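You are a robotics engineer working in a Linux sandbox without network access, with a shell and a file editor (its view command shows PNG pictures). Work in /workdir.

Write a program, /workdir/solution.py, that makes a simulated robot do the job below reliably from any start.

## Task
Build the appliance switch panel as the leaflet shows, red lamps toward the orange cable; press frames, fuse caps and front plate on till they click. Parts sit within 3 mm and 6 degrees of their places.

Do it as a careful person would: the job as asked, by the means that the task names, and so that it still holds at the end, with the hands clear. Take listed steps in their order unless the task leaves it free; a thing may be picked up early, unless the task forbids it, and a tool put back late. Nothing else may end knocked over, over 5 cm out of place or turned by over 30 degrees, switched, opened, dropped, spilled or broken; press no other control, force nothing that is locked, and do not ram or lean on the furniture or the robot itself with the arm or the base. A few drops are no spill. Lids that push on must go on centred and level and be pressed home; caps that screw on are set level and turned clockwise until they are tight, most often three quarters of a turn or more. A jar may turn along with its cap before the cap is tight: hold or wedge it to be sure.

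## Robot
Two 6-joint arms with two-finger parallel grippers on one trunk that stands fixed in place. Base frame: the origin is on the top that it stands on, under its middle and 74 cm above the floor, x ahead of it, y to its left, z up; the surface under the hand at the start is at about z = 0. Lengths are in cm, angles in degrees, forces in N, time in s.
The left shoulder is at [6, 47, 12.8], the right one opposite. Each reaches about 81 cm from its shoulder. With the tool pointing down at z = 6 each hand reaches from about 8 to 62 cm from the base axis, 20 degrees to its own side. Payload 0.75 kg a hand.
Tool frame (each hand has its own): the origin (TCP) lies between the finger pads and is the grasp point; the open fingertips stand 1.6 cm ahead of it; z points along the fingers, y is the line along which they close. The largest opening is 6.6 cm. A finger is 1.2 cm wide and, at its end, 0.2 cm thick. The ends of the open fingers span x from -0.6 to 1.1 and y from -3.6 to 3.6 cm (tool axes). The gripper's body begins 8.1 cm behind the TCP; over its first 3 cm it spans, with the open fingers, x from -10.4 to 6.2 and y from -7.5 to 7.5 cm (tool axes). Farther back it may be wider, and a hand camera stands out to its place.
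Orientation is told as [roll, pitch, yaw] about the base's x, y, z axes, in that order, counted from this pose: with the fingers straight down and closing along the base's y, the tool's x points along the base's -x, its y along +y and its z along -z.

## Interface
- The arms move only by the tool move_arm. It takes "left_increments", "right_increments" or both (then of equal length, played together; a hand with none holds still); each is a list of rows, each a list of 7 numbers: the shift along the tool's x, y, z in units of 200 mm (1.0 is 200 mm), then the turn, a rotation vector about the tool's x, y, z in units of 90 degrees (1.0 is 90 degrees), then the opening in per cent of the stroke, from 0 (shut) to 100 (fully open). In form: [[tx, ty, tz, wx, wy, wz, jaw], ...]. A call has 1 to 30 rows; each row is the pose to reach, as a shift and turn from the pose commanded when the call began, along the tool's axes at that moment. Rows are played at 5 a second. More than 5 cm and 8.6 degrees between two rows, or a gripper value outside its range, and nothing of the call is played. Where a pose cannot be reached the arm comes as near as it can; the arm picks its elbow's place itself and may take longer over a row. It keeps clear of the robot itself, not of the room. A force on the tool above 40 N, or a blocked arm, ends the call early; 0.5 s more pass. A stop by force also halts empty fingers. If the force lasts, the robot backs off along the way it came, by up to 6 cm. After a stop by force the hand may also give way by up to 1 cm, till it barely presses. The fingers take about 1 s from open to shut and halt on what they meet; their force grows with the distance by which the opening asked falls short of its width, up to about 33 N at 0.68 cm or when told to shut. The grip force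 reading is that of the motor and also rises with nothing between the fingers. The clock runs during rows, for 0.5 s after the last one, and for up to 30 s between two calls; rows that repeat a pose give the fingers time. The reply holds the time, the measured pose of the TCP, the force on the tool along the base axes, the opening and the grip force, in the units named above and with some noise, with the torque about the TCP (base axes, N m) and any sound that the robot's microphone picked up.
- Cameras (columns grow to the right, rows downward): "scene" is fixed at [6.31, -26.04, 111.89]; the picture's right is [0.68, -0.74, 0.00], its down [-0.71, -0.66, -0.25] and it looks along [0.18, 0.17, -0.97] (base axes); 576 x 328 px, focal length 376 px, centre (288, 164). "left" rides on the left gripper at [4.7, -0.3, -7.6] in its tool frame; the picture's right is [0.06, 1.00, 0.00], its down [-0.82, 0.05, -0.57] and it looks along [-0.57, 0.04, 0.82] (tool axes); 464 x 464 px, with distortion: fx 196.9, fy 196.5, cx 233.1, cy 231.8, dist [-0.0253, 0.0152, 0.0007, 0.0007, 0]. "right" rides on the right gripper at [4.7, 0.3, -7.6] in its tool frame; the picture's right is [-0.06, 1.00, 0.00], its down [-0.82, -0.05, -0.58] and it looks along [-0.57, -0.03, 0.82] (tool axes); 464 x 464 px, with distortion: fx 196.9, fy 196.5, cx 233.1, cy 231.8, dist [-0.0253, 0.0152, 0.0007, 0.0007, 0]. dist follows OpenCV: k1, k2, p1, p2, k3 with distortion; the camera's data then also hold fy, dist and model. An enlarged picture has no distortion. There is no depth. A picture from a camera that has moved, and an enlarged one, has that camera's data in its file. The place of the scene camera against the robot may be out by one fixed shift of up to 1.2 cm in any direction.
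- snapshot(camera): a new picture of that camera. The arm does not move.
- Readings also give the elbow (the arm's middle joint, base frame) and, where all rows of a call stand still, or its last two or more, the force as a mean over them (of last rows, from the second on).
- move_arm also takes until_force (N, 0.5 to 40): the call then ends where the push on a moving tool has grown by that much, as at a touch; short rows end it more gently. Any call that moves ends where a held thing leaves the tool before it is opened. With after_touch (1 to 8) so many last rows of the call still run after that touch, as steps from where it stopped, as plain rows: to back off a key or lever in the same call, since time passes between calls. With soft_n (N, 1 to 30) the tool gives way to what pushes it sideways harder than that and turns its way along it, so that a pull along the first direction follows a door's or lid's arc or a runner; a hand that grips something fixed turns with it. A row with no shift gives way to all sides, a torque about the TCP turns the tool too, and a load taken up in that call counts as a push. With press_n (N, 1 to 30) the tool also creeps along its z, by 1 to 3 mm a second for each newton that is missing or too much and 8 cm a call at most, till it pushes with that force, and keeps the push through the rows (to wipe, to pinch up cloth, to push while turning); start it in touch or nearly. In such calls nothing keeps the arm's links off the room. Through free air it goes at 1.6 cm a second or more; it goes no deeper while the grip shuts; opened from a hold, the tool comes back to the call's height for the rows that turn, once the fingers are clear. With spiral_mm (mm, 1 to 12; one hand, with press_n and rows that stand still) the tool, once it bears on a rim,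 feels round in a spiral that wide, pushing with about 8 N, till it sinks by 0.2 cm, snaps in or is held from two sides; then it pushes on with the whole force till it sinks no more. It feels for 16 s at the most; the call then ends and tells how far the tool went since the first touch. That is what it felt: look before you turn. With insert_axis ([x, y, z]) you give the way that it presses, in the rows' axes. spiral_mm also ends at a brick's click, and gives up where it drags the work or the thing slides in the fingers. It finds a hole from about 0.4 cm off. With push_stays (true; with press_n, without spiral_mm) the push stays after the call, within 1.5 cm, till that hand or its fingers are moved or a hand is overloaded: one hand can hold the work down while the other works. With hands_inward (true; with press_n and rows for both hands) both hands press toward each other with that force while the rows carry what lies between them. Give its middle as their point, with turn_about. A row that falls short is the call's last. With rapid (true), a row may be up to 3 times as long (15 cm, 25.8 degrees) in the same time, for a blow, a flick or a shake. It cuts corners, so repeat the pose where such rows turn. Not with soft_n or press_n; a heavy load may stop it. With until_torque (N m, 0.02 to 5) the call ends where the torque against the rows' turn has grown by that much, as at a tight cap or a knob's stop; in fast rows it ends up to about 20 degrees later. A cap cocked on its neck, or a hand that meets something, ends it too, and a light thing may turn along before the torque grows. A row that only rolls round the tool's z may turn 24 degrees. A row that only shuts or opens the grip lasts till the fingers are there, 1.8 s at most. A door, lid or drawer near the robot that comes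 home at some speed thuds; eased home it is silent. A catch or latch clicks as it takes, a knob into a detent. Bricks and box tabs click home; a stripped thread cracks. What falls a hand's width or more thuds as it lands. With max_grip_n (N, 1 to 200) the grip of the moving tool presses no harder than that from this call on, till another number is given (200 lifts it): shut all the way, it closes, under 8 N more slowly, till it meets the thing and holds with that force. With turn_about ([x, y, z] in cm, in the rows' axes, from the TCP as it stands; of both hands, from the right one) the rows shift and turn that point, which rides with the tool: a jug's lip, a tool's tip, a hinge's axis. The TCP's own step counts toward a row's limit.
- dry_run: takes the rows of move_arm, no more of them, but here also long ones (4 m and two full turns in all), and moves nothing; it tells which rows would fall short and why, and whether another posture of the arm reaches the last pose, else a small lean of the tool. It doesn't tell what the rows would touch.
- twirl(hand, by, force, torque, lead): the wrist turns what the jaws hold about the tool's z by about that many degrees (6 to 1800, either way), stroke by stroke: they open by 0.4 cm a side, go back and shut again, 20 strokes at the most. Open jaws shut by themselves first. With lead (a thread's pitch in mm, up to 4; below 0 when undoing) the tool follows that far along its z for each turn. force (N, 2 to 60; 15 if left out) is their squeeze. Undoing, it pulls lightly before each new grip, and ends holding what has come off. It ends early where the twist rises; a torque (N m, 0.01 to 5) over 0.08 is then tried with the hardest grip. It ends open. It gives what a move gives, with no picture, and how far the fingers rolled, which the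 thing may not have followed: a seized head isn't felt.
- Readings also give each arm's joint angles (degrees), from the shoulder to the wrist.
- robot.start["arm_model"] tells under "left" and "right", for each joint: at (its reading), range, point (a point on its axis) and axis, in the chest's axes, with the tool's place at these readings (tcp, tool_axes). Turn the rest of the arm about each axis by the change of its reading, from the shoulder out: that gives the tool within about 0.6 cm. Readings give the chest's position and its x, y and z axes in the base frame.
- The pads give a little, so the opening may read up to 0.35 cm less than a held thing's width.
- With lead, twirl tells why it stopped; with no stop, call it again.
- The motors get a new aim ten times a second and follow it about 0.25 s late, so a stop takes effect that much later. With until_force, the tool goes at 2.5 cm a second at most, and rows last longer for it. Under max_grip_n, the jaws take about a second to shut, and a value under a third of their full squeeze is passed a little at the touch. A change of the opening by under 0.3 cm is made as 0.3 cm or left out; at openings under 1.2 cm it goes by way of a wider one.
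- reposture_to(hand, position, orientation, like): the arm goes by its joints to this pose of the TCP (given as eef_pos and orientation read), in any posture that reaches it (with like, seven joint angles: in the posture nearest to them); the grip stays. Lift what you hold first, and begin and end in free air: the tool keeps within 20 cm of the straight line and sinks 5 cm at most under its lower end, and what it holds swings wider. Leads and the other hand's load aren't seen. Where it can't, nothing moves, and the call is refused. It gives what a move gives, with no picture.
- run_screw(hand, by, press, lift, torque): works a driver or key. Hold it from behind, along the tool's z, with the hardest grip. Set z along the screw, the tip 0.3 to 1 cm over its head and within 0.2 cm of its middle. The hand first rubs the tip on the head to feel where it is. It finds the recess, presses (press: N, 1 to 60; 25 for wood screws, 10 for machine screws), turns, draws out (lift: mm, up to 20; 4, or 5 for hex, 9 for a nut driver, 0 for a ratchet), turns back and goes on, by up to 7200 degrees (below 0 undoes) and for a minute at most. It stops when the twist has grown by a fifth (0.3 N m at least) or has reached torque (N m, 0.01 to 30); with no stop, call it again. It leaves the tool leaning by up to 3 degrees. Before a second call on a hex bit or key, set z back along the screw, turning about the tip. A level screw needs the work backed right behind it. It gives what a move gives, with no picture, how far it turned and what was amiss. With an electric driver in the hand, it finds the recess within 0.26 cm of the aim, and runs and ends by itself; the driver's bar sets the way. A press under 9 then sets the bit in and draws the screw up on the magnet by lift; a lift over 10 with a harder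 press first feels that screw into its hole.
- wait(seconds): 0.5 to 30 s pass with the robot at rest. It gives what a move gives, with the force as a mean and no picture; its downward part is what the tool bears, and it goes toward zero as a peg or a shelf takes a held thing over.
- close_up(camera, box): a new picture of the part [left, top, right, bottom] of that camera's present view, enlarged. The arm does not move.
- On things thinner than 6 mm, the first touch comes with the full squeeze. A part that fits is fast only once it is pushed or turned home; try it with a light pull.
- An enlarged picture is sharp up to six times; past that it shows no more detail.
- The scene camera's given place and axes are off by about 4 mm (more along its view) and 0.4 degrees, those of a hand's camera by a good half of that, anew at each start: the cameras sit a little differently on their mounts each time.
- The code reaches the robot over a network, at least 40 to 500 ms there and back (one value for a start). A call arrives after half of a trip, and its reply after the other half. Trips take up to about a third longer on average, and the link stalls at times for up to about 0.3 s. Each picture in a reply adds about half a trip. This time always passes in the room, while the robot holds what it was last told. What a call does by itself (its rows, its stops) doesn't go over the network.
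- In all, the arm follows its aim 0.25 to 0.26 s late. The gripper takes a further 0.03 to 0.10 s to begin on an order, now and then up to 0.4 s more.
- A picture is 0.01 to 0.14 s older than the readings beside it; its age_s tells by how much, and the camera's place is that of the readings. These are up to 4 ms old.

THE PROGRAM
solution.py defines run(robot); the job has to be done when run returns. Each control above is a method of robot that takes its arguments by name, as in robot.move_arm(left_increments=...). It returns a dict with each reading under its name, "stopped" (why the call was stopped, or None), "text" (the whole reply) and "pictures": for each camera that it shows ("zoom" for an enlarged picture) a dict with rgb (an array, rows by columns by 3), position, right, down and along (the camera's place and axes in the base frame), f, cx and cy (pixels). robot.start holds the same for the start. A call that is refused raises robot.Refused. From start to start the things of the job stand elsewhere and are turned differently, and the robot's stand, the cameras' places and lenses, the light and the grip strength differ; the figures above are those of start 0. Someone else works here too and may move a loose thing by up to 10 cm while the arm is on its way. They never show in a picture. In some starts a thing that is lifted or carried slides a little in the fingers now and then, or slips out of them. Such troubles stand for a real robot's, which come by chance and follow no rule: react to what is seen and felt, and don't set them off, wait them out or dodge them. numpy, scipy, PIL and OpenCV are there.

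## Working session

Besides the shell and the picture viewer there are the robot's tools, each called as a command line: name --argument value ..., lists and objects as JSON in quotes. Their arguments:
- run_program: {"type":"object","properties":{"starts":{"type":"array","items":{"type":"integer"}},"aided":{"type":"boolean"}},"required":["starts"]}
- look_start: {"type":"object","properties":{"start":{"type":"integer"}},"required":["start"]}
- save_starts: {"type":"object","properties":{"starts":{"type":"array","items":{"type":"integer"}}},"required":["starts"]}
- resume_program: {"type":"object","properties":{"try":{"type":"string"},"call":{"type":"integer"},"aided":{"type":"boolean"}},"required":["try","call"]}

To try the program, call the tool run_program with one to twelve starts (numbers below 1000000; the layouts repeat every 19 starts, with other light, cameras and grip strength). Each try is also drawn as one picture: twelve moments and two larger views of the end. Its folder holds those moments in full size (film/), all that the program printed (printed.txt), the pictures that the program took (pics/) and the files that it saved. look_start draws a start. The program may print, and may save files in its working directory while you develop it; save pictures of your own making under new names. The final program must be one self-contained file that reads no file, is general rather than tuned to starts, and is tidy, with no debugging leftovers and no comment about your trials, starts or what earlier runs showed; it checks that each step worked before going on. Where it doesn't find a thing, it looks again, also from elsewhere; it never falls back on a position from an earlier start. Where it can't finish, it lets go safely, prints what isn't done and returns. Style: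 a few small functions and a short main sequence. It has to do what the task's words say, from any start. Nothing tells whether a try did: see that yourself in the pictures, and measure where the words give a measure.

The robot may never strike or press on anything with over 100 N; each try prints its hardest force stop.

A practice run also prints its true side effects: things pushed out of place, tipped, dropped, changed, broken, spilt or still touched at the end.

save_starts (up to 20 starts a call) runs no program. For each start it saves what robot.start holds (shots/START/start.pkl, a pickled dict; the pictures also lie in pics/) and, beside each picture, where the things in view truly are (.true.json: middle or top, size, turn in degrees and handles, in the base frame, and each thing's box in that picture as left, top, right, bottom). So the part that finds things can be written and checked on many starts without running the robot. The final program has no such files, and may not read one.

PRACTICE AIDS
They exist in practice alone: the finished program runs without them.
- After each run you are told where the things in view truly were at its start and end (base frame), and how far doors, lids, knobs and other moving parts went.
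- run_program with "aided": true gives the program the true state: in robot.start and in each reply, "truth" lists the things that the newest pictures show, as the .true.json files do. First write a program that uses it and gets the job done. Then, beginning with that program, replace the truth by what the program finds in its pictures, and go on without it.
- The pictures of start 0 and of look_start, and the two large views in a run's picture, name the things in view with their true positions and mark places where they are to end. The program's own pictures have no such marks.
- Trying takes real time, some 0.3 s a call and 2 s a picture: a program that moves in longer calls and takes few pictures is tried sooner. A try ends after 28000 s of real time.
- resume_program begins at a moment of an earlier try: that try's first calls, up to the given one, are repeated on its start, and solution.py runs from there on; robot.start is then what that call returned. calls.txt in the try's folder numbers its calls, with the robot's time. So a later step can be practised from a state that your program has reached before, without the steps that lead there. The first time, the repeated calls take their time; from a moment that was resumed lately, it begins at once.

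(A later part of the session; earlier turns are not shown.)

```bash
cd /workdir && cat src/c_vision.py src/d_arm.py
```

```text
# ---------------------------------------------------------------- fitting shapes to pictures

class Picture:
    """An undistorted picture and the pose of its camera."""

    def __init__(self, shot, pose):
        self.rgb = shot["rgb"].astype(np.float32) / 255
        self.f, self.centre, self.pose = shot["f"], np.array([shot["cx"], shot["cy"]]), pose
        self.size = np.array(self.rgb.shape[1::-1])
        self.soft, self.tints, self.maps = {}, None, {}

    def project(self, points):
        seen = apply(inv(self.pose), points)
        return self.f * seen[..., :2] / np.maximum(seen[..., 2:], 0.1) + self.centre

    def rays(self, pixels):
        pixels = np.asarray(pixels, float)
        flat = np.concatenate([(pixels - self.centre) / self.f, np.ones(pixels.shape[:-1] + (1,))], -1)
        return flat @ self.pose[:3, :3].T

    def on_level(self, pixels, z):
        rays = self.rays(pixels)
        return self.pose[:3, 3] + rays * ((z - self.pose[2, 3]) / rays[..., 2:])

    def holds(self, pixels, margin=0):
        return np.all((pixels >= margin) & (pixels <= self.size - margin), -1)

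    def colours(self, pixels, blur=0.8):
        if blur not in self.soft:
            self.soft[blur] = cv2.GaussianBlur(self.rgb, (0, 0), blur)
        at = (np.asarray(pixels) - 0.5).astype(np.float32)
        flat = at.reshape(-1, at.shape[-2] if at.ndim > 2 else 1, 2)
        got = cv2.remap(self.soft[blur], flat[..., 0], flat[..., 1], cv2.INTER_LINEAR, borderMode=cv2.BORDER_REPLICATE)
        return got.reshape(at.shape[:-1] + (3,))

    def paint(self, name):
        """How well each pixel agrees with a paint, from 0 to 1."""
        if self.tints is None:
            red, green, blue = cv2.split(cv2.GaussianBlur(self.rgb, (0, 0), 1) + 0.03)
            self.tints = (red + green + blue) / 3 - 0.03, np.log(red / green), np.log(blue / green)
        if name not in self.maps:
            (shade, a, b), (dark, bright, hue_a, hue_b, stray) = self.tints, PAINTS[name]
            full = np.clip((a * hue_a + b * hue_b) / (hue_a ** 2 + hue_b ** 2 + 1e-6), 0.5, 1.1)
            self.maps[name] = (np.clip(2 * shade / dark - 1, 0, 1) * np.clip(1 + (bright - shade) / 0.2, 0, 1) *
                               np.exp(-((a - full * hue_a) ** 2 + (b - full * hue_b) ** 2) / (2 * stray ** 2)))
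        return self.maps[name]

    def most(self, name, point, radius):
        """The best agreement with a paint within a radius of a point."""
        (x, y), span = self.project(point), radius * self.f / norm(point - self.pose[:3, 3])
        top, bottom, left, right = np.clip([y - span, y + span + 1, x - span, x + span + 1], 0, None).astype(int)
        return float(self.paint(name)[top:bottom, left:right].max(initial=0))


def cast(scene, eye, rays):
    """Follows rays into (solid, pose) pairs: depth, number of the solid (-1: none) and face normal."""
    depth, which, normal = np.full(len(rays), 1e4), np.full(len(rays), -1), np.zeros((len(rays), 3))
    unit = rays / norm(rays, axis=1)[:, None]
    for number, (solid, pose) in enumerate(scene):
        corners = apply(pose, solid.points) - eye
        middle = corners.mean(0)
        near = np.flatnonzero(middle @ middle - (unit @ middle) ** 2 <= ((corners - middle) ** 2).sum(1).max())
        facing = solid.planes[:, :3] @ pose[:3, :3].T
        slope = rays[near] @ facing.T
        reach = -(facing @ (eye - pose[:3, 3]) + solid.planes[:, 3]) / np.where(slope == 0, 1e-9, slope)
        entry = np.where(slope < 0, reach, -1e9)
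        enter, leave = entry.max(1), np.where(slope >= 0, reach, 1e9).min(1)
        hit = (enter < leave) & (enter > 0) & (enter < depth[near])
        depth[near[hit]], which[near[hit]], normal[near[hit]] = enter[hit], number, facing[entry[hit].argmax(1)]
    return depth, which, normal


def placed(shape, pose):
    return [(solid, pose) for solid in shape]


def outline(picture, shape, pose, others=(), step=5.0):
    """Points on the edges of a shape that the picture shows, their tangents, and which side is brighter."""
    edges = np.concatenate([solid.edges for solid in shape])
    ends = picture.project(apply(pose, edges))
    lengths = np.minimum(norm(ends[:, 1] - ends[:, 0], axis=1), 1500)
    marks = np.arange(step / 2, lengths.sum(), step)
    on = np.searchsorted(np.cumsum(lengths), marks)
    share = (np.cumsum(lengths)[on] - marks) / lengths[on]
    tangents = edges[on, 1] - edges[on, 0]
    points = edges[on, 0] + tangents * share[:, None]
    tangents = tangents / norm(tangents, axis=1)[:, None]
    inside = picture.holds(picture.project(apply(pose, points)), 5)
    points, tangents = points[inside], tangents[inside]
    pixels, across = edge_pixels(picture, pose, points, tangents)
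    scene = placed(shape, pose) + list(others)
    offsets = np.array([0, -1.2, 1.2, -5, 5])[:, None, None] * across
    depth, which, normal = (a.reshape(5, len(points), *a.shape[1:]) for a in
                            cast(scene, picture.pose[:3, 3], picture.rays(pixels + offsets).reshape(-1, 3)))
    own = apply(inv(picture.pose) @ pose, points)[:, 2]
    hidden = (depth[0] < own - 0.06) | ((which[3:] >= len(shape)) & (depth[3:] < own - 0.5)).any(0)
    paints = [solid.paint for solid, _ in scene] + ["any"]
    kind = np.array([paints.index(p) for p in paints])[which]
    crease = (normal[1] * normal[2]).sum(1) < 0.85
    border = (kind[1] != kind[2]) | (np.abs(depth[1] - depth[2]) > 0.35)
    mine = ((which[1:3] >= 0) & (which[1:3] < len(shape))).any(0)
    shade = np.array([PAINTS[p][:2] for p in paints])[which]
    shade = shade * np.where((which >= 0) & (normal[..., 2] < 0.6), 0.6, 1)[..., None] ** [1, 0.3]
    side = np.where(shade[2, :, 0] > 0.8 * shade[1, :, 1], 1, np.where(shade[1, :, 0] > 0.8 * shade[2, :, 1], -1, 0))
    side = np.where(kind[1] == kind[2], 0, side)
    weight = np.where(kind[1] == kind[2], np.where(shade[1, :, 1] < 0.3, 0.0, 0.4), 1.0)
    keep = ~hidden & mine & (crease | border) & (weight > 0)
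    return points[keep], tangents[keep], side[keep], weight[keep]


def edge_pixels(picture, pose, points, tangents):
    pixels = picture.project(apply(pose, points))
    along = picture.project(apply(pose, points + 0.01 * tangents)) - pixels
    along /= norm(along, axis=-1)[..., None] + 1e-12
    return pixels, along[..., ::-1] * [1, -1]


def contrast(picture, pixels, across, side, offsets, blur):
    """How much of an edge of the expected kind lies at each offset from each point."""
    along = across[:, None, ::-1] * [1, -1]
    line = pixels[:, None] + offsets[None, :, None] * across[:, None]
    change = sum(picture.colours(line + k * along + blur * across[:, None], blur) -
                 picture.colours(line + k * along - blur * across[:, None], blur) for k in (-1.5, 1.5)) / 2
    light = change.mean(-1)
    tint = norm(change - light[..., None], axis=-1)
    return np.where(side[:, None] * light < -0.005, 0.3 * tint, np.hypot(light, 1.2 * tint))


def slopes_of(picture, pose, points, pixels, across):
    """How many pixels each edge point moves across its edge for each of the six ways to change a pose."""
    moved = np.array([picture.project(apply(pose @ nudge, points)) for nudge in NUDGES])
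    return ((moved - pixels) * across).sum(-1).T / 1e-3


def slide(picture, pose, edges, reach):
    """The pose shifted, by up to a reach along each of its axes, so that the most edges lie on edges."""
    points, tangents, side, weight = (column[::len(edges[0]) // 500 + 1] for column in edges)
    pixels, across = edge_pixels(picture, pose, points, tangents)
    slopes = slopes_of(picture, pose, points, pixels, across)[:, :3] * reach
    _, spans, ways = np.linalg.svd(slopes * np.sqrt(2 / len(points)), full_matrices=False)
    step = max(1.0, spans[0] / 20)
    ticks = [np.arange(-int(span / step), int(span / step) + 1) * step / (span + 1e-6) for span in spans]
    moves = np.stack(np.meshgrid(*ticks), -1).reshape(-1, 3) @ ways
    moves = moves[norm(moves, axis=1) < 1.1]
    seen = contrast(picture, pixels, across, side, np.arange(-50, 51) * step, round(0.8 * step, 1))
    seen = weight[:, None] * seen / (seen + 0.08)
    votes = np.take_along_axis(seen, np.clip(np.rint(slopes @ moves.T / step).astype(int) + 50, 0, 100), 1).sum(0)
    return pose @ shift(*moves[np.argmax(votes * (1 - 0.05 * (moves ** 2).sum(1)))] * reach)


def matches(picture, pose, edges, window):
    """For each edge point: its pixel, its normal, the offset of the edge that is seen, and a weight."""
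    points, tangents, side, weight = edges
    pixels, across = edge_pixels(picture, pose, points, tangents)
    step = max(0.5, window / 10)
    offsets = np.arange(-np.ceil(window / step) - 1, np.ceil(window / step) + 2) * step
    seen = contrast(picture, pixels, across, side, offsets, 0.8 if window < 6 else 1.2)
    before, at, after = seen[:, :-2], seen[:, 1:-1], seen[:, 2:]
    peaks = np.where((at >= before) & (at > after), at * np.exp(-(offsets[1:-1] / window) ** 2), 0)
    best = peaks.argmax(1)[:, None]
    before, at, after, peak = (np.take_along_axis(a, best, 1)[:, 0] for a in (before, at, after, peaks))
    found = offsets[best[:, 0] + 1] + step * 0.5 * (after - before) / np.maximum(2 * at - before - after, 1e-6)
    return pixels, across, found, weight * (peak > 0.008) * at ** 2 / (at ** 2 + 0.04 ** 2)


class Fit:
    """The pose of a shape refined on its edges in some pictures.

    spread is how far the guess may be out along and about the shape's own axes, reach how far to search.
    The result has the pose, the share of the edges that were seen, and the doubt that is left in each axis."""

    def __init__(self, pictures, shape, guess, others=(), spread=(1, 1, 1, 5, 5, 5), reach=0.0, step=5.0):
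        self.pose, self.share, self.count, self.doubt = guess, 0.0, 0, np.array(spread, float)
        prior = np.diag(1 / np.square(self.doubt))
        for rounds, windows in enumerate(((14, 11, 9), (7, 5, 4), (3, 2.5, 2, 2))[0 if reach else 1:]):
            views = [(p, outline(p, shape, self.pose, others, step)) for p in pictures]
            views = [view for view in views if len(view[1][0]) >= 8]
            if not views:
                return
            if reach and not rounds:
                self.pose = slide(views[0][0], self.pose, views[0][1], reach * self.doubt[:3] / self.doubt[:3].max())
                windows = windows * (max(spread[3:]) > 3)
            for window in windows:
                self.improve(views, window, guess, prior)

    def improve(self, views, window, guess, prior):
        slopes, gaps, weights, wanted = [], [], [], 0
        for picture, edges in views:
            pixels, across, found, weight = matches(picture, self.pose, edges, window)
            slopes.append(slopes_of(picture, self.pose, edges[0], pixels, across))
            gaps.append(found)
            weights.append(weight)
            wanted += edges[3].sum()
        slopes, gaps, weights = np.concatenate(slopes), np.concatenate(gaps), np.concatenate(weights)
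        change, off = np.zeros(6), untwist(inv(guess) @ self.pose)
        for scale in (0.8, 0.5, 0.35, 0.35):
            trust = weights / (1 + ((gaps - slopes @ change) / (scale * window)) ** 2) ** 2
            pull = slopes.T * trust / (0.6 * window) ** 2
            change = np.linalg.solve(pull @ slopes + prior, pull @ gaps - prior @ off)
        self.pose = self.pose @ twist(change)
        self.share = weights[np.abs(gaps - slopes @ change) < 1.3].sum() / wanted
        self.count, self.doubt = len(gaps), np.sqrt(np.diag(inv(pull @ slopes + prior)))


NUDGES = [twist(v) for v in np.eye(6) * 1e-3]
# ---------------------------------------------------------------- the arms

LINKS = [shift(*link) for link in ((0, 0, 0), (0, 0, 0), (6, 0, 30), (0, 0, 30), (0, 0, 0), (0, 0, 0))]
AXES = np.eye(3)[[2, 1, 1, 2, 1, 2]]
TOOL = 19.97
RANGES = np.array([(-170, 170), (-100, 67), (36, 172), (-120, 120), (18, 121), (-167, 167)])
FRICTION = np.array([.15, .75, .5, .08, .12, .1])
STIFFNESS = np.array([3.4, 5, 4.5, 1.5, 1.6, .5])
WIGGLE = np.array([0, -.4, 0, 0, 0, 0])
GAIN = 0.6
FINE_JOINTS = [1, 3, 4, 5]
STROKE, FOCAL, CENTRE = 6.6, 197, 232


class Hand:
    """One arm. Its joints are kept as the motors read them; with the offsets they give the true pose."""

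    def __init__(self, robot, name):
        self.robot, self.name, self.side = robot, name, 1 if name == "left" else -1
        self.shoulder = np.add(robot.start["chest position"], (6, 47 * self.side, 0))
        self.offsets = np.zeros(6)
        self.mount = self.nominal = turn(z=-3.45 * self.side) @ shift(4.7, 0, -7.6) @ turn(y=-35) @ turn(z=90)
        self.clicked, self.load = False, None
        self.read(robot.start)
        self.aim, self.jaw = self.joints.copy(), self.opening
        self.bias, self.way = np.array([0, 0, -.3, 0, 0, 0]), np.zeros(6)

    def forward(self, joints):
        pose = shift(*self.shoulder)
        for link, axis, degrees in zip(LINKS, AXES, joints):
            pose = pose @ link @ turn(*axis * degrees)
        return pose @ shift(z=TOOL)

    def inverse(self, pose):
        x, y, z = wrist = pose[:3, 3] - TOOL * pose[:3, 2] - self.shoulder
        upper, fore, reach = np.hypot(6, 30), 30, norm(wrist)
        bend = np.arccos(np.clip((reach ** 2 - upper ** 2 - fore ** 2) / (2 * upper * fore), -1, 1))
        rise = np.arctan2(np.hypot(x, y), z) - np.arctan2(fore * np.sin(bend), upper + fore * np.cos(bend))
        arm = np.degrees([np.arctan2(y, x), rise - np.arctan2(6, 30), bend + np.arctan2(6, 30)])
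        rest = (inv(turn(z=arm[0]) @ turn(y=arm[1] + arm[2])) @ pose)[:3, :3]
        return np.r_[arm, np.degrees([np.arctan2(rest[1, 2], rest[0, 2]), np.arccos(min(rest[2, 2], 1)),
                                      np.arctan2(rest[2, 1], -rest[2, 0])])]

    def joints_for(self, pose):
        return self.inverse(pose) - self.offsets

    def room(self, pose):
        """How many degrees the joint nearest to its limit has left at this pose."""
        joints = self.joints_for(pose)
        return min((joints - RANGES[:, 0]).min(), (RANGES[:, 1] - joints).min())

    def pose_at(self, joints):
        return self.forward(joints + self.offsets)

    @property
    def pose(self):
        return self.pose_at(self.joints)

    def fingers(self):
        return placed(fingers(self.opening - 0.1) + knuckles(self.opening), self.pose)

    def carried(self):
        return placed(self.load.part.kind.shape, self.pose @ self.load.pose) if self.load else []

    def read(self, reply):
        pose = shift(*reply[self.name + "_eef_pos"])
        pose[:3, :3] = Rotation.from_euler("xyz", reply[self.name + "_orientation"], degrees=True).as_matrix()
        self.joints, self.opening = self.inverse(pose @ DOWN), reply[self.name + "_opening"]
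        for sound in re.findall("snap|pop", " ".join(re.findall("heard:.*", reply["text"]))):
            self.clicked = sound == "snap"
        return reply

    def longest_row(self, rows):
        """The longest step between rows of joint angles, as a share of what a row may be."""
        poses = [self.forward(row) for row in rows]
        steps = np.array([untwist(inv(a) @ b) for a, b in zip(poses, poses[1:])])
        return max(norm(steps[:, :3], axis=1).max() / 4.6, norm(steps[:, 3:], axis=1).max() / 8,
                   np.abs(rows[1] - rows[0]).max() / 8)

    def send(self, aims, **options):
        """Plays a list of aims for the joints, cut into rows and calls of lawful size."""
        rows = [self.aim]
        for aim in aims:
            start, count = rows[-1], 1
            while (excess := self.longest_row(np.linspace(start, aim, count + 1))) > 1:
                count = int(count * excess) + 1
            rows += list(np.linspace(start, aim, count + 1)[1:])
        for first in range(1, len(rows), 22):
            part, back = rows[first:first + 22], inv(self.forward(self.aim))
            steps = [[*untwist(back @ self.forward(q)) / [20, 20, 20, 90, 90, 90], 100 * min(self.jaw / STROKE, 1)]
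                     for q in part]
            reply = self.read(self.robot.move_arm(**{self.name + "_increments": np.round(steps, 6).tolist()}, **options))
            self.aim = part[-1]
            if reply["stopped"]:
                self.aim, self.way = self.joints.copy(), np.zeros(6)
                break
        if self.load and self.opening < self.load.grip.width - 0.45:
            raise Mishap("it slipped out of the fingers")
        return reply

    def follow(self, path, **options):
        """Moves the joints along a path; each aim leads its joint by what friction holds back."""
        last, way, lead, aims, moved = self.joints, self.way, self.aim - self.joints, [], np.zeros(6, bool)
        for joints in path:
            moves = np.abs(joints - last) > 0.02
            way = np.where(moves, np.sign(joints - last), way)
            lead = np.where(moves, self.bias + FRICTION * way, lead)
            aims.append(joints + lead)
            last, moved = joints, moved | moves
        reply = self.send(aims[:-1] + [aims[-1] + WIGGLE, aims[-1], aims[-1]], **options)
        if not reply["stopped"]:
            self.bias += GAIN * moved * (self.aim - self.joints - self.bias - FRICTION * way)
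            self.way = way
        return reply

    def line(self, pose, start=None):
        """Joint angles along the straight way to a pose."""
        start = self.pose if start is None else start
        step = untwist(inv(start) @ pose)
        count = int(max(norm(step[:3]) / 2.5, norm(step[3:]) / 6)) + 1
        return [self.joints_for(start @ twist(step * (k + 1) / count)) for k in range(count)]

    def within_reach(self, pose):
        """Joint angles for a pose, or for one nearer to the middle of the arm's reach."""
        outward = (pose[:3, 3] - TOOL * pose[:3, 2] - self.shoulder) * [1, 1, 0]
        inward = outward * (40 / norm(outward) - 1)
        options = [shift(*inward * share) @ pose for share in np.arange(0, 1.01, 0.05)]
        best = next((p for p in options if self.room(p) > 0), pose)
        return np.clip(self.joints_for(best), *RANGES.T)

    def travel(self, pose, height=16.0):
        """Goes up, across at no less than a height, and down to a pose."""
        start = self.pose
        ends = [[self.within_reach(shift(z=rise) @ p) for rise in np.linspace(0, max(height - p[2, 3], 0), 4)]
                for p in (start, pose)]
        across = []
        for joints in np.linspace(ends[0][-1], ends[1][-1], 8)[1:-1]:
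            there = self.pose_at(joints)
            across.append(self.within_reach(shift(z=max(height - there[2, 3], 0)) @ there))
        path = [self.joints] + ends[0][1:] + across + ends[1][::-1]
        if self.follow([b for a, b in zip(path, path[1:]) if np.abs(b - a).max() > 0.01] or path[-1:])["stopped"]:
            raise Mishap("the arm was stopped on its way")

    def rise(self, height):
        self.follow(self.line(shift(z=height) @ self.pose))

    def trim(self, pose, point, free):
        """The joint angles that bring a point of the tool to where the pose has it, moving only some joints."""
        def miss(joints):
            there = self.pose_at(joints)
            return np.r_[apply(there, point) - apply(pose, point), untwist(there @ inv(pose))[3:] * [.02, .02, .06]]
        joints = self.joints.copy()
        for _ in range(2):
            slopes = np.array([(miss(joints + 0.01 * np.eye(6)[k]) - miss(joints)) / 0.01 for k in free]).T
            joints[free] -= np.linalg.solve(slopes.T @ slopes + 1e-5 * np.eye(len(free)), slopes.T @ miss(joints))
        return joints

    def miss(self, pose, point=TIP):
        """How far a point of the tool is from where a pose has it."""
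        return apply(self.pose, point) - apply(pose, point)

    def settle(self, pose, point=TIP, within=0.1, tries=4):
        """Goes straight to a pose and trims until a point of the tool is there."""
        self.follow(self.line(pose))
        for _ in range(tries):
            miss = self.miss(pose, point)
            if norm(miss[:2]) < within and abs(miss[2]) < within + 0.05:
                break
            self.follow([self.trim(pose, point, FINE_JOINTS if norm(miss) < 0.35 else list(range(6)))])

    def set_jaw(self, opening):
        self.jaw = opening
        self.send([self.aim] * 5)

    def feel_in(self, radius):
        """Feels round for a hole below with a light push, then lets the push off."""
        down = self.forward(self.aim)[:3, :3].T @ [0, 0, -1]
        self.send([self.aim] * 5, press_n=6, spiral_mm=10 * radius, insert_axis=down.round(4).tolist())
        self.aim = self.joints + self.bias

    def renew_aim(self):
        """Makes the commanded pose known again after a call in which the arm sought its own way."""
        pose = self.forward(self.aim)
        angles = Rotation.from_matrix((pose @ inv(DOWN))[:3, :3]).as_euler("xyz", degrees=True)
        like = self.read(self.robot.wait(seconds=0.5))[self.name + "_joint angles"]
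        self.read(self.robot.reposture_to(hand=self.name, position=pose[:3, 3].round(3).tolist(),
                                          orientation=angles.round(3).tolist(), like=like))

    def press(self, point):
        """Pushes straight down with a point of the tool, harder step by step, until something clicks."""
        rest, height = self.joints + self.bias, apply(self.pose, point)[2]
        levers = [height - apply(self.pose_at(self.joints + 0.01 * axis), point)[2] for axis in np.eye(6)]
        for newtons in range(6, 43, 3):
            lead = newtons * np.degrees(levers) / STIFFNESS
            reply = self.send([rest + lead + np.clip(2 * lead, -FRICTION, FRICTION)] * 2)
            note("   press", newtons, apply(self.pose, point), np.array(reply[self.name + "_contact_force"]), "heard" in reply["text"]); raw(self, reply)
            if self.clicked or reply["stopped"]:
                break
        self.send([rest])

    def viewpoint(self, point, distance, yaw=0.0, lean=0.0):
        """A pose from which the camera has a point clear of the fingers, leaning over as far as the reach needs."""
        x, y, _ = np.subtract(point, self.shoulder)
        for lean in np.arange(lean, 60, 4):
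            tool = turn(*np.array([y, -x, 0]) * lean / np.hypot(x, y)) @ turn(z=yaw) @ DOWN @ turn(y=5)
            pose = shift(*point) @ tool @ turn(y=-5) @ shift(z=-distance) @ turn(y=5) @ shift(*-self.mount[:3, 3])
            if self.room(pose) > 0:
                return pose

    def look(self, point, radius):
        """An enlarged picture of what lies within a radius of a point."""
        x, y, z = apply(inv(self.pose @ self.mount), point)
        half = np.clip(FOCAL * radius * norm([x, y, z]) / z ** 2, 39, 230)
        middle = np.clip(CENTRE + FOCAL * np.array([x, y]) / z, half, 464 - half)
        box = np.rint(np.r_[middle - half, middle + half]).astype(int).tolist()
        return Picture(self.robot.close_up(camera=self.name, box=box)["pictures"]["zoom"], self.pose @ self.mount)
```

```bash
cd /workdir && cat src/e_spot.py src/f_world.py
```

```text
# ---------------------------------------------------------------- spotting parts by their paints

class Kind:
    """A sort of part: its shape, the paint to look for, the ways it can lie and the turns that leave it alike."""

    def __init__(self, name, shape, keys, rests, period=360, stand=0.0, foils=()):
        self.name, self.shape, self.keys, self.period = name, shape, keys, period
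        self.family, self.stand = name.replace("racked ", ""), stand
        self.corners = np.concatenate([solid.points for solid in shape])
        self.middle = (self.corners.min(0) + self.corners.max(0)) / 2
        self.radius = norm(self.corners - self.middle, axis=1).max()
        self.rests = [shift(z=stand - apply(rest, self.corners)[:, 2].min()) @ rest for rest in rests]
        self.large = self.radius > 5
        self.paints = sorted(({solid.paint for solid in shape} | set(foils)) - {"brass"})
        self.stencils = {}

    def alike(self, pose, step=None):
        """The poses in which the part looks the same."""
        return [pose @ turn(z=yaw) for yaw in range(0, 360, max(self.period, step or 1))]

    def nearest(self, pose, to):
        """Of the poses that look the same, the one nearest to another."""
        return pose @ turn(z=self.period * round(heading(inv(pose) @ to) / self.period))

    def stencil(self, pose, eye):
        """Points on and around the part as seen from about there, with a column for each paint."""
        toward = apply(inv(pose), eye) - self.middle
        key = tuple(np.rint(4 * toward / norm(toward)))
        if key not in self.stencils:
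            back = np.array(key) / norm(key)
            across = np.linalg.svd([back])[2][1:]
            eye, ticks = self.middle + 10 * self.radius * back, np.linspace(-1.3, 1.3, 35) * self.radius
            rays = self.middle - eye + np.stack(np.meshgrid(ticks, ticks), -1).reshape(-1, 2) @ across
            depth, which, _ = cast(placed(self.shape, np.eye(4)), eye, rays)
            away, nearest = distance_transform_edt(which.reshape(35, 35) < 0, return_indices=True)
            points = eye + rays * depth.reshape(35, 35)[tuple(nearest)].reshape(-1, 1)
            paints = np.array([solid.paint for solid in self.shape] + [""])[which]
            keep = away.ravel() < 3.7
            self.stencils[key] = points[keep], (paints[keep, None] == self.paints).astype(np.float32)
        return self.stencils[key]


class Spotter:
    """Compares stencils of one kind of part with a picture in which such a part is about so far away."""

    def __init__(self, picture, kind, distance):
        self.picture, self.kind, self.eye = picture, kind, picture.pose[:3, 3]
        self.size = kind.radius * picture.f / distance
        self.zoom = min(1.0, 28 / self.size)
        self.maps = np.dstack([cv2.resize(picture.paint(name), None, fx=self.zoom, fy=self.zoom,
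                                          interpolation=cv2.INTER_AREA) for name in kind.paints])
        self.weights = np.array([WEIGHTS.get(name, 1.0) for name in kind.paints], np.float32)

    def agreement(self, pixels, marks):
        """The correlation between a stencil's paints and those seen at each of some sets of pixels."""
        height, width, count = self.maps.shape
        at = (pixels * self.zoom).astype(int)
        seen = self.maps[np.clip(at[..., 1], 0, height - 1), np.clip(at[..., 0], 0, width - 1)] * self.weights
        seen, marks = seen - seen.mean(-2, keepdims=True), (marks - marks.mean(0)) * self.weights
        power = (marks ** 2).sum() + 1e-6
        return (seen * marks).sum((-1, -2)) / np.sqrt(power * ((seen ** 2).sum((-1, -2)) + 0.03 * power))

    def score(self, pose):
        points, marks = self.kind.stencil(pose, self.eye)
        return self.agreement(self.picture.project(apply(pose, points)), marks)

    def leads(self):
        """Pixels worth a try, each with the paint that it would be the middle of."""
        found, size = [], self.size * self.zoom
        for key in self.kind.keys:
            paint = self.maps[..., self.kind.paints.index(key)]
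            if self.kind.large:
                near = cv2.blur(paint, (int(1.5 * size),) * 2)[::int(0.6 * size), ::int(0.6 * size)]
                found += [(key, at[::-1] * int(0.6 * size)) for at in np.argwhere((near > 0.12) & (near < 0.85))]
                continue
            width = size * (0.45 if len(self.kind.paints) == 1 else 0.15 if key == "red" else 0.3)
            raised = cv2.GaussianBlur(paint, (0, 0), width) - cv2.GaussianBlur(paint, (0, 0), 2 * width)
            peaks = np.argwhere((raised == cv2.dilate(raised, np.ones((int(size / 2) | 1,) * 2))) & (raised > 0.04))
            found += [(key, at[::-1]) for at in peaks[np.argsort(-raised[tuple(peaks.T)])[:int(24 / self.kind.radius)]]]
        return [(key, (at + 0.5) / self.zoom) for key, at in found]

    def guesses(self, key, pixel, level):
        """The best score and pose of each way of lying, for a part with a paint centred near a pixel."""
        kind, picture, found = self.kind, self.picture, []
        steps = np.stack(np.meshgrid(*[np.linspace(-.25, .25, 6 if kind.large else 5) * self.size] * 2), -1).reshape(-1, 2)
        foot, column = picture.on_level(pixel, level + 1), kind.paints.index(key)
        for rest in kind.rests:
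            best = (0, None)
            for yaw in range(0, kind.period if rest[2, 2] > 0.9 else 360, 15):
                pose = shift(*foot[:2], level) @ turn(z=yaw) @ rest
                points, marks = kind.stencil(pose, self.eye)
                points = apply(pose, points)
                middle = np.average(points, 0, marks[:, column] + 1e-6)
                pixels = picture.project(points[::2] + picture.on_level(pixel, middle[2]) - middle)
                scores = self.agreement(pixels + steps[:, None], marks[::2])
                if scores.max() > best[0]:
                    best = scores.max(), shift(*picture.on_level(pixel + steps[scores.argmax()], middle[2]) - middle) @ pose
            found.append(best)
        return [guess for guess in found if guess[0] > 0.3]

    def polish(self, pose):
        """Climbs to the best score nearby; returns it with its pose."""
        ray = apply(pose, self.kind.middle) - self.eye
        stride, rise = 0.08 * self.kind.radius, 0.7 * self.kind.large
        tilt = 8 if len(self.kind.rests) > 2 else 0
        moves = np.array([(stride, 0, 0, 0, 0, 0), (0, stride, 0, 0, 0, 0), (*ray * rise / ray[2], 0, 0, 0),
                          (0, 0, 0, tilt, 0, 0), (0, 0, 0, 0, tilt, 0), (0, 0, 0, 0, 0, 6)])
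        moves = np.r_[np.zeros((1, 6)), moves[moves.any(1)], -moves[moves.any(1)]]
        for scale in (1, 0.5, 0.25):
            points, marks = self.kind.stencil(pose, self.eye)
            nudges = np.array([twist(move * scale) for move in moves])
            for _ in range(6):
                centre = shift(*apply(pose, self.kind.middle))
                poses = centre @ nudges @ inv(centre) @ pose
                pixels = self.picture.project(points @ poses[:, :3, :3].transpose(0, 2, 1) + poses[:, None, :3, 3])
                scores = self.agreement(pixels, marks) - 0.002 * moves.any(1)
                pose = poses[scores.argmax()]
                if scores.argmax() == 0:
                    break
        return scores.max(), pose

    def best(self, level_at, wanted, most):
        """Scores and poses of the likeliest parts, among the pixels that are wanted."""
        guesses = [guess for key, pixel in self.leads() if wanted(pixel)
                   for guess in self.guesses(key, pixel, level_at(pixel))]
        guesses.sort(key=lambda guess: -guess[0])
        return sorted((self.polish(pose) for _, pose in guesses[:most]), key=lambda guess: -guess[0])


WEIGHTS = dict(red=2.0, orange=1.5, blue=1.4, green=1.4, yellow=1.4, black=0.8)
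UPRIGHT = [np.eye(4)]
TUMBLED = UPRIGHT + [turn(x=86), turn(x=-86), turn(y=76), turn(y=-76)]
KINDS = {kind.name: kind for kind in (
    Kind("box", BOX, ["white"], UPRIGHT),
    Kind("plate", PLATE, ["steel"], UPRIGHT, 180, 2),
    Kind("frame", FRAME, ["grey"], UPRIGHT, 180, 0.8),
    *(Kind(paint + " switch", switch(paint), [paint], TUMBLED) for paint in ("blue", "green", "yellow")),
    Kind("black switch", switch("black"), ["black", "red"], TUMBLED, foils=("blue", "green", "yellow")),
    Kind("fuse module", HOLDER, ["white"], TUMBLED, 180),
    Kind("cap", CAP, ["black"], UPRIGHT, 1),
    Kind("racked fuse", RACKED_FUSE, ["steel"], UPRIGHT, 1, 1.2),
    Kind("fuse", FUSE, ["steel"], [turn(x=90)], 1))}
# ---------------------------------------------------------------- what lies where

BOX_HEIGHT = 6.65
BENCH = [block((-60, 60), 160, (-9, -6.65), "any"), block((-14, 18), 88, (-6.65, -5.45), "wood"),
         Solid([(18.6 + x + 0.79 * z, y, z - 6.65) for x in (-1.2, 9) for y in (-22, 22) for z in (0, 28)], "any")]
ON_BASE = [rod([(radius, 0), (radius, height)], "finger", x, y) for x, y, radius, height in
           ((0, 0, 6, 3), (0, 0, 3, 110), (6, 47, 11.3, 3), (6, 47, 8, 18), (6, -47, 11.3, 3), (6, -47, 8, 18))]
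TILES = [(x, y * side) for side in (1, -1) for x, y in ((39, 39), (19, 39), (19, 13), (39, 13))]
FRINGE = [(x, y * side) for side in (1, -1) for x, y in ((29, 26), (10, 24), (30, 58), (47, 26), (26, 2))]
BOX_VIEWS = ((0, 0, 25), (-90, 20, 25), (0, 30, 25), (90, 10, 25), (0, 0, 16))
DOUBTS = np.r_[5, 5, .2, 10, np.tile([2, .7, .7, 3, 1.5, 4, .2, .2, .2, .25, .25, .25], 2)]


def levelled(pose):
    return shift(*pose[:2, 3], BOX_HEIGHT) @ turn(z=heading(pose))


class Part:
    def __init__(self, kind, pose):
        self.kind, self.pose, self.seated, self.colour, self.tries = kind, pose, False, None, []

    @property
    def middle(self):
        return apply(self.pose, self.kind.middle)


class World:
    """The two hands, the box and the parts that have been found."""

    def __init__(self, robot):
        self.hands = [Hand(robot, "left"), Hand(robot, "right")]
        self.box, self.parts, self.stands = Part(KINDS["box"], shift(33, 0, BOX_HEIGHT)), [], []
        self.bench = self.box.pose

    def fixtures(self):
        return placed(BENCH, self.bench) + placed(BOX, self.box.pose) + placed(ON_BASE, np.eye(4))

    def scene(self, but=()):
        return self.fixtures() + [item for part in self.parts if part not in but
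                                  for item in placed(part.kind.shape, part.pose)]

    def ground(self, picture, pixel):
        """The point of the fixtures that a pixel shows."""
        eye, ray = picture.pose[:3, 3], picture.rays([pixel])
        return eye + ray[0] * min(cast(self.fixtures(), eye, ray)[0][0], 200)

    def use(self, hand):
        """Parks the other hand, out of this one's way."""
        for other in self.hands:
            park = shift(28, 42 * other.side, 25) @ DOWN
            if other is not hand and norm(other.pose[:3, 3] - park[:3, 3]) > 4:
                other.travel(park, 22)
        return hand

    def nearest_hand(self, point):
        return min(self.hands, key=lambda hand: norm(hand.shoulder - point))

    def find_box(self):
        kind = self.box.kind
        for x, y in [(33, 0)] + TILES:
            hand = self.use(self.nearest_hand((x, y, 0)))
            hand.travel(hand.viewpoint((x, y, 5), 38), 22)
            picture = hand.look((x, y, 5), 22)
            spotter = Spotter(picture, kind, norm(picture.pose[:3, 3] - (x, y, 5)))
            for _, pose in spotter.best(lambda pixel: BOX_HEIGHT - 5.45, lambda pixel: True, 4)[:1]:
                fits = [Fit([picture], BOX, pose @ turn(z=yaw), hand.fingers(), (2, 2, 2, 5, 5, 5), 1.5)
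                        for yaw in (0, 90, 180, 270)]
                fit = max(fits, key=lambda fit: fit.share + picture.most("orange", apply(fit.pose, CABLE), 0.6))
                note("box", [round(f.share, 2) for f in fits], [picture.most("orange", apply(f.pose, CABLE), 0.6) for f in fits])
                if fit.share > 0.45:
                    self.box.pose = self.bench = levelled(fit.pose)
                    return
        raise Stuck("the switch box was not found")

    def calibrate(self):
        """Learns each arm's joint offsets and camera mount from several views of the box and of the fingers."""
        start, sights = self.box.pose, []
        for hand in self.hands:
            self.use(hand)
            seen = 0
            for yaw, lean, distance in BOX_VIEWS + BOX_VIEWS:
                hand.jaw = STROKE if distance > 20 else 4
                hand.travel(hand.viewpoint(self.box.pose[:3, 3], distance, yaw, lean), 18 if seen > 2 else 22)
                picture = hand.look(self.box.pose[:3, 3], 11 if seen else 14)
                guess = Spotter(picture, self.box.kind, distance).polish(self.box.pose)[1] if not seen else self.box.pose
                for reach in (3, 0.6):
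                    fit = Fit([picture], BOX, guess, hand.fingers(), (3, 3, 2, 5, 5, 5), reach)
                    guess = fit.pose
                note("calibrate", hand.name, yaw, lean, distance, round(fit.share, 2))
                if fit.share > 0.6:
                    sights.append((hand, hand.joints, inv(picture.pose) @ fit.pose))
                    seen += 1
                if distance < 20:
                    picture = hand.look(hand.pose[:3, 3], 4)
                    fit = Fit([picture], fingers(hand.opening), hand.pose, (), (.3,) * 6, 0.5)
                    note("fingers", round(fit.share, 2), untwist(inv(hand.pose) @ fit.pose))
                    sights += [(hand, None, inv(picture.pose) @ fit.pose @ shift(x=.06))] * int(fit.share > 0.65)
                self.adjust(start, sights)
                if seen >= len(BOX_VIEWS):
                    break
            if seen < 3:
                raise Stuck("the box could not be measured")

    def adjust(self, start, sights):
        def misses(values):
            self.box.pose = self.bench = start @ shift(*values[:3]) @ turn(z=values[3])
            for hand, own in zip(self.hands, values[4:].reshape(2, 12)):
                hand.offsets, hand.mount = own[:6], hand.nominal @ twist(own[6:])
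            return np.concatenate([values / DOUBTS] + [
                untwist(hand.mount @ seen) / (.04, .04, .05, .5, .5, .5) if joints is None else
                untwist(inv(self.box.pose) @ hand.pose_at(joints) @ hand.mount @ seen) / (.03, .03, .04, .12, .12, .08)
                for hand, joints, seen in sights])
        misses(least_squares(misses, np.zeros(28), loss="soft_l1", f_scale=2, x_scale=DOUBTS, xtol=1e-4).x)

    def track_box(self, hand, loose=()):
        """Measures the box with the parts in it anew: it stands loose, and the arm's errors change with its posture."""
        seated = [part for part in self.parts if part.seated]
        shape = BOX + [solid for part in seated for solid in moved(part.kind.shape, inv(self.box.pose) @ part.pose)]
        others = hand.fingers() + hand.carried() + [item for part in loose for item in placed(part.kind.shape, part.pose)]
        pictures, guess = [], levelled(self.box.pose)
        for radius, reach in ((8, 0.6), (16, 1.5)):
            pictures.insert(0, hand.look(apply(hand.pose, (0, 0, 4)), radius))
            near, far = (Fit(pictures, shape, guess, others, (.5, .5, .15, .15, .15, 1.5), r) for r in (0, reach))
            fit = far if far.share > near.share + 0.02 else near
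            if fit.share > 0.45 and fit.count > 600:
                break
        note("panel", [round(f.share, 2) for f in (near, far)], fit.count, untwist(inv(self.box.pose) @ fit.pose), picture=pictures[0], items=[("box", fit.pose)] + [(p.kind.name, fit.pose @ inv(self.box.pose) @ p.pose) for p in seated], fingers=(hand.opening, hand.pose))
        if fit.share > 0.35:
            self.move_box(fit.pose)
        return fit.share > 0.35

    def move_box(self, pose):
        change = pose @ inv(self.box.pose)
        for part in [part for part in self.parts if part.seated] + [self.box]:
            part.pose = change @ part.pose

    def recognise(self, hand, kind, guess, but=(), margin=1.0):
        """Looks closely for a part near a guess; returns its pose and how well it agrees with the picture."""
        middle = apply(guess, kind.middle)
        picture = hand.look(middle, 1.3 * kind.radius + margin)
        spotter = Spotter(picture, kind, norm(middle - picture.pose[:3, 3]))
        near = picture.project(middle), spotter.size * (0.6 + margin / kind.radius)
        options = [(0, guess), spotter.polish(guess)] + spotter.best(
            lambda pixel: self.ground(picture, pixel)[2], lambda pixel: norm(pixel - near[0]) < near[1], 4)[:2]
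        others, results = self.scene(but) + hand.fingers(), []
        for _, pose in options:
            upright = kind.period == 1 and pose[2, 2] > 0.9
            spread = (.6, .6, .15, 1, 1, .1) if upright else (.6, .6, .6, 6, 6, 6)
            fit = Fit([picture], kind.shape, pose, others, spread, 0.15 * kind.radius)
            paints = max(spotter.score(fit.pose), (fit.share - 0.1) * kind.large)
            results.append(((paints + fit.share) / 2 - max(0.45 - fit.share, 0), fit.pose, paints, fit.share))
        quality, pose, score, share = max(results, key=lambda result: result[0])
        note("recognise", kind.name, apply(pose, kind.middle), round(angle(pose[:3, 2], (0, 0, 1))), round(heading(pose)), f"{score:.2f} {share:.2f}", picture=picture, guess=guess, found=pose, kind=kind.name, fingers=(hand.opening, hand.pose))
        return kind.nearest(pose, guess), quality, picture

    def taken(self, kind, point):
        """Whether a known part is at a point, so that no part of this kind can be."""
        def inside(part):
            low, high = part.kind.corners.min(0) - (0.3, 0.3, 3), part.kind.corners.max(0) + 0.3
            local = apply(inv(part.pose), point)
            return np.all((local > low) & (local < high)) or (part.kind is kind and norm(point - part.middle) < 0.7 * kind.radius)
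        return any(inside(part) for part in self.parts)

    def missing(self):
        families = [part.kind.family for part in self.parts]
        return [kind for kind in KINDS.values() if families.count(kind.family) < KIT.get(kind.family, 0)]

    def scan(self, hand, point, radius):
        """Adds the missing parts that the hand sees within a radius of a point."""
        picture = hand.look(point, radius)
        eye = picture.pose[:3, 3]
        note("scan", point, picture=picture, fingers=(hand.opening, hand.pose))
        for kind in self.missing():
            scene = self.scene() + hand.fingers()
            def free(pixel):
                return cast(scene, eye, picture.rays([pixel]))[1][0] in (0, 1, 3)
            spotter = Spotter(picture, kind, norm(eye - point))
            tried = []
            for score, guess in spotter.best(lambda pixel: self.ground(picture, pixel)[2], free, 10):
                middle = apply(guess, kind.middle)
                if (score < 0.52 or not (0 < middle[0] < 58 and abs(middle[1]) < 68) or kind not in self.missing() or self.taken(kind, middle) or
                        any(norm(middle - other) < 0.7 * kind.radius for other in tried)):
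                    continue
                tried.append(middle)
                pose, quality, _ = self.recognise(hand, kind, guess)
                if quality > 0.6 and not self.taken(kind, apply(pose, kind.middle)):
                    self.parts.append(Part(kind, pose))
                    self.stands += [(pose[:2, 3], kind.radius + 1)] * (kind.stand > 0)

    def survey(self, places=TILES + FRINGE + TILES):
        """Looks at one place after another until no part is missing."""
        for x, y in places:
            if not self.missing():
                break
            hand = self.use(self.nearest_hand((x, y, 0)))
            hand.jaw = STROKE
            hand.travel(hand.viewpoint((x, y, 2), 38), 22)
            self.scan(hand, np.array((x, y, 2)), 16.5)

    def lose(self, part, near):
        """Gives up the place of a part and looks for it, first near a point."""
        self.parts.remove(part)
        self.survey([near[:2]] + sorted(TILES + FRINGE, key=lambda tile: norm(tile - near[:2])))


KIT = {"plate": 1, "frame": 2, "blue switch": 1, "green switch": 1, "yellow switch": 1, "fuse module": 4,
       "black switch": 1, "cap": 4, "fuse": 4}
```

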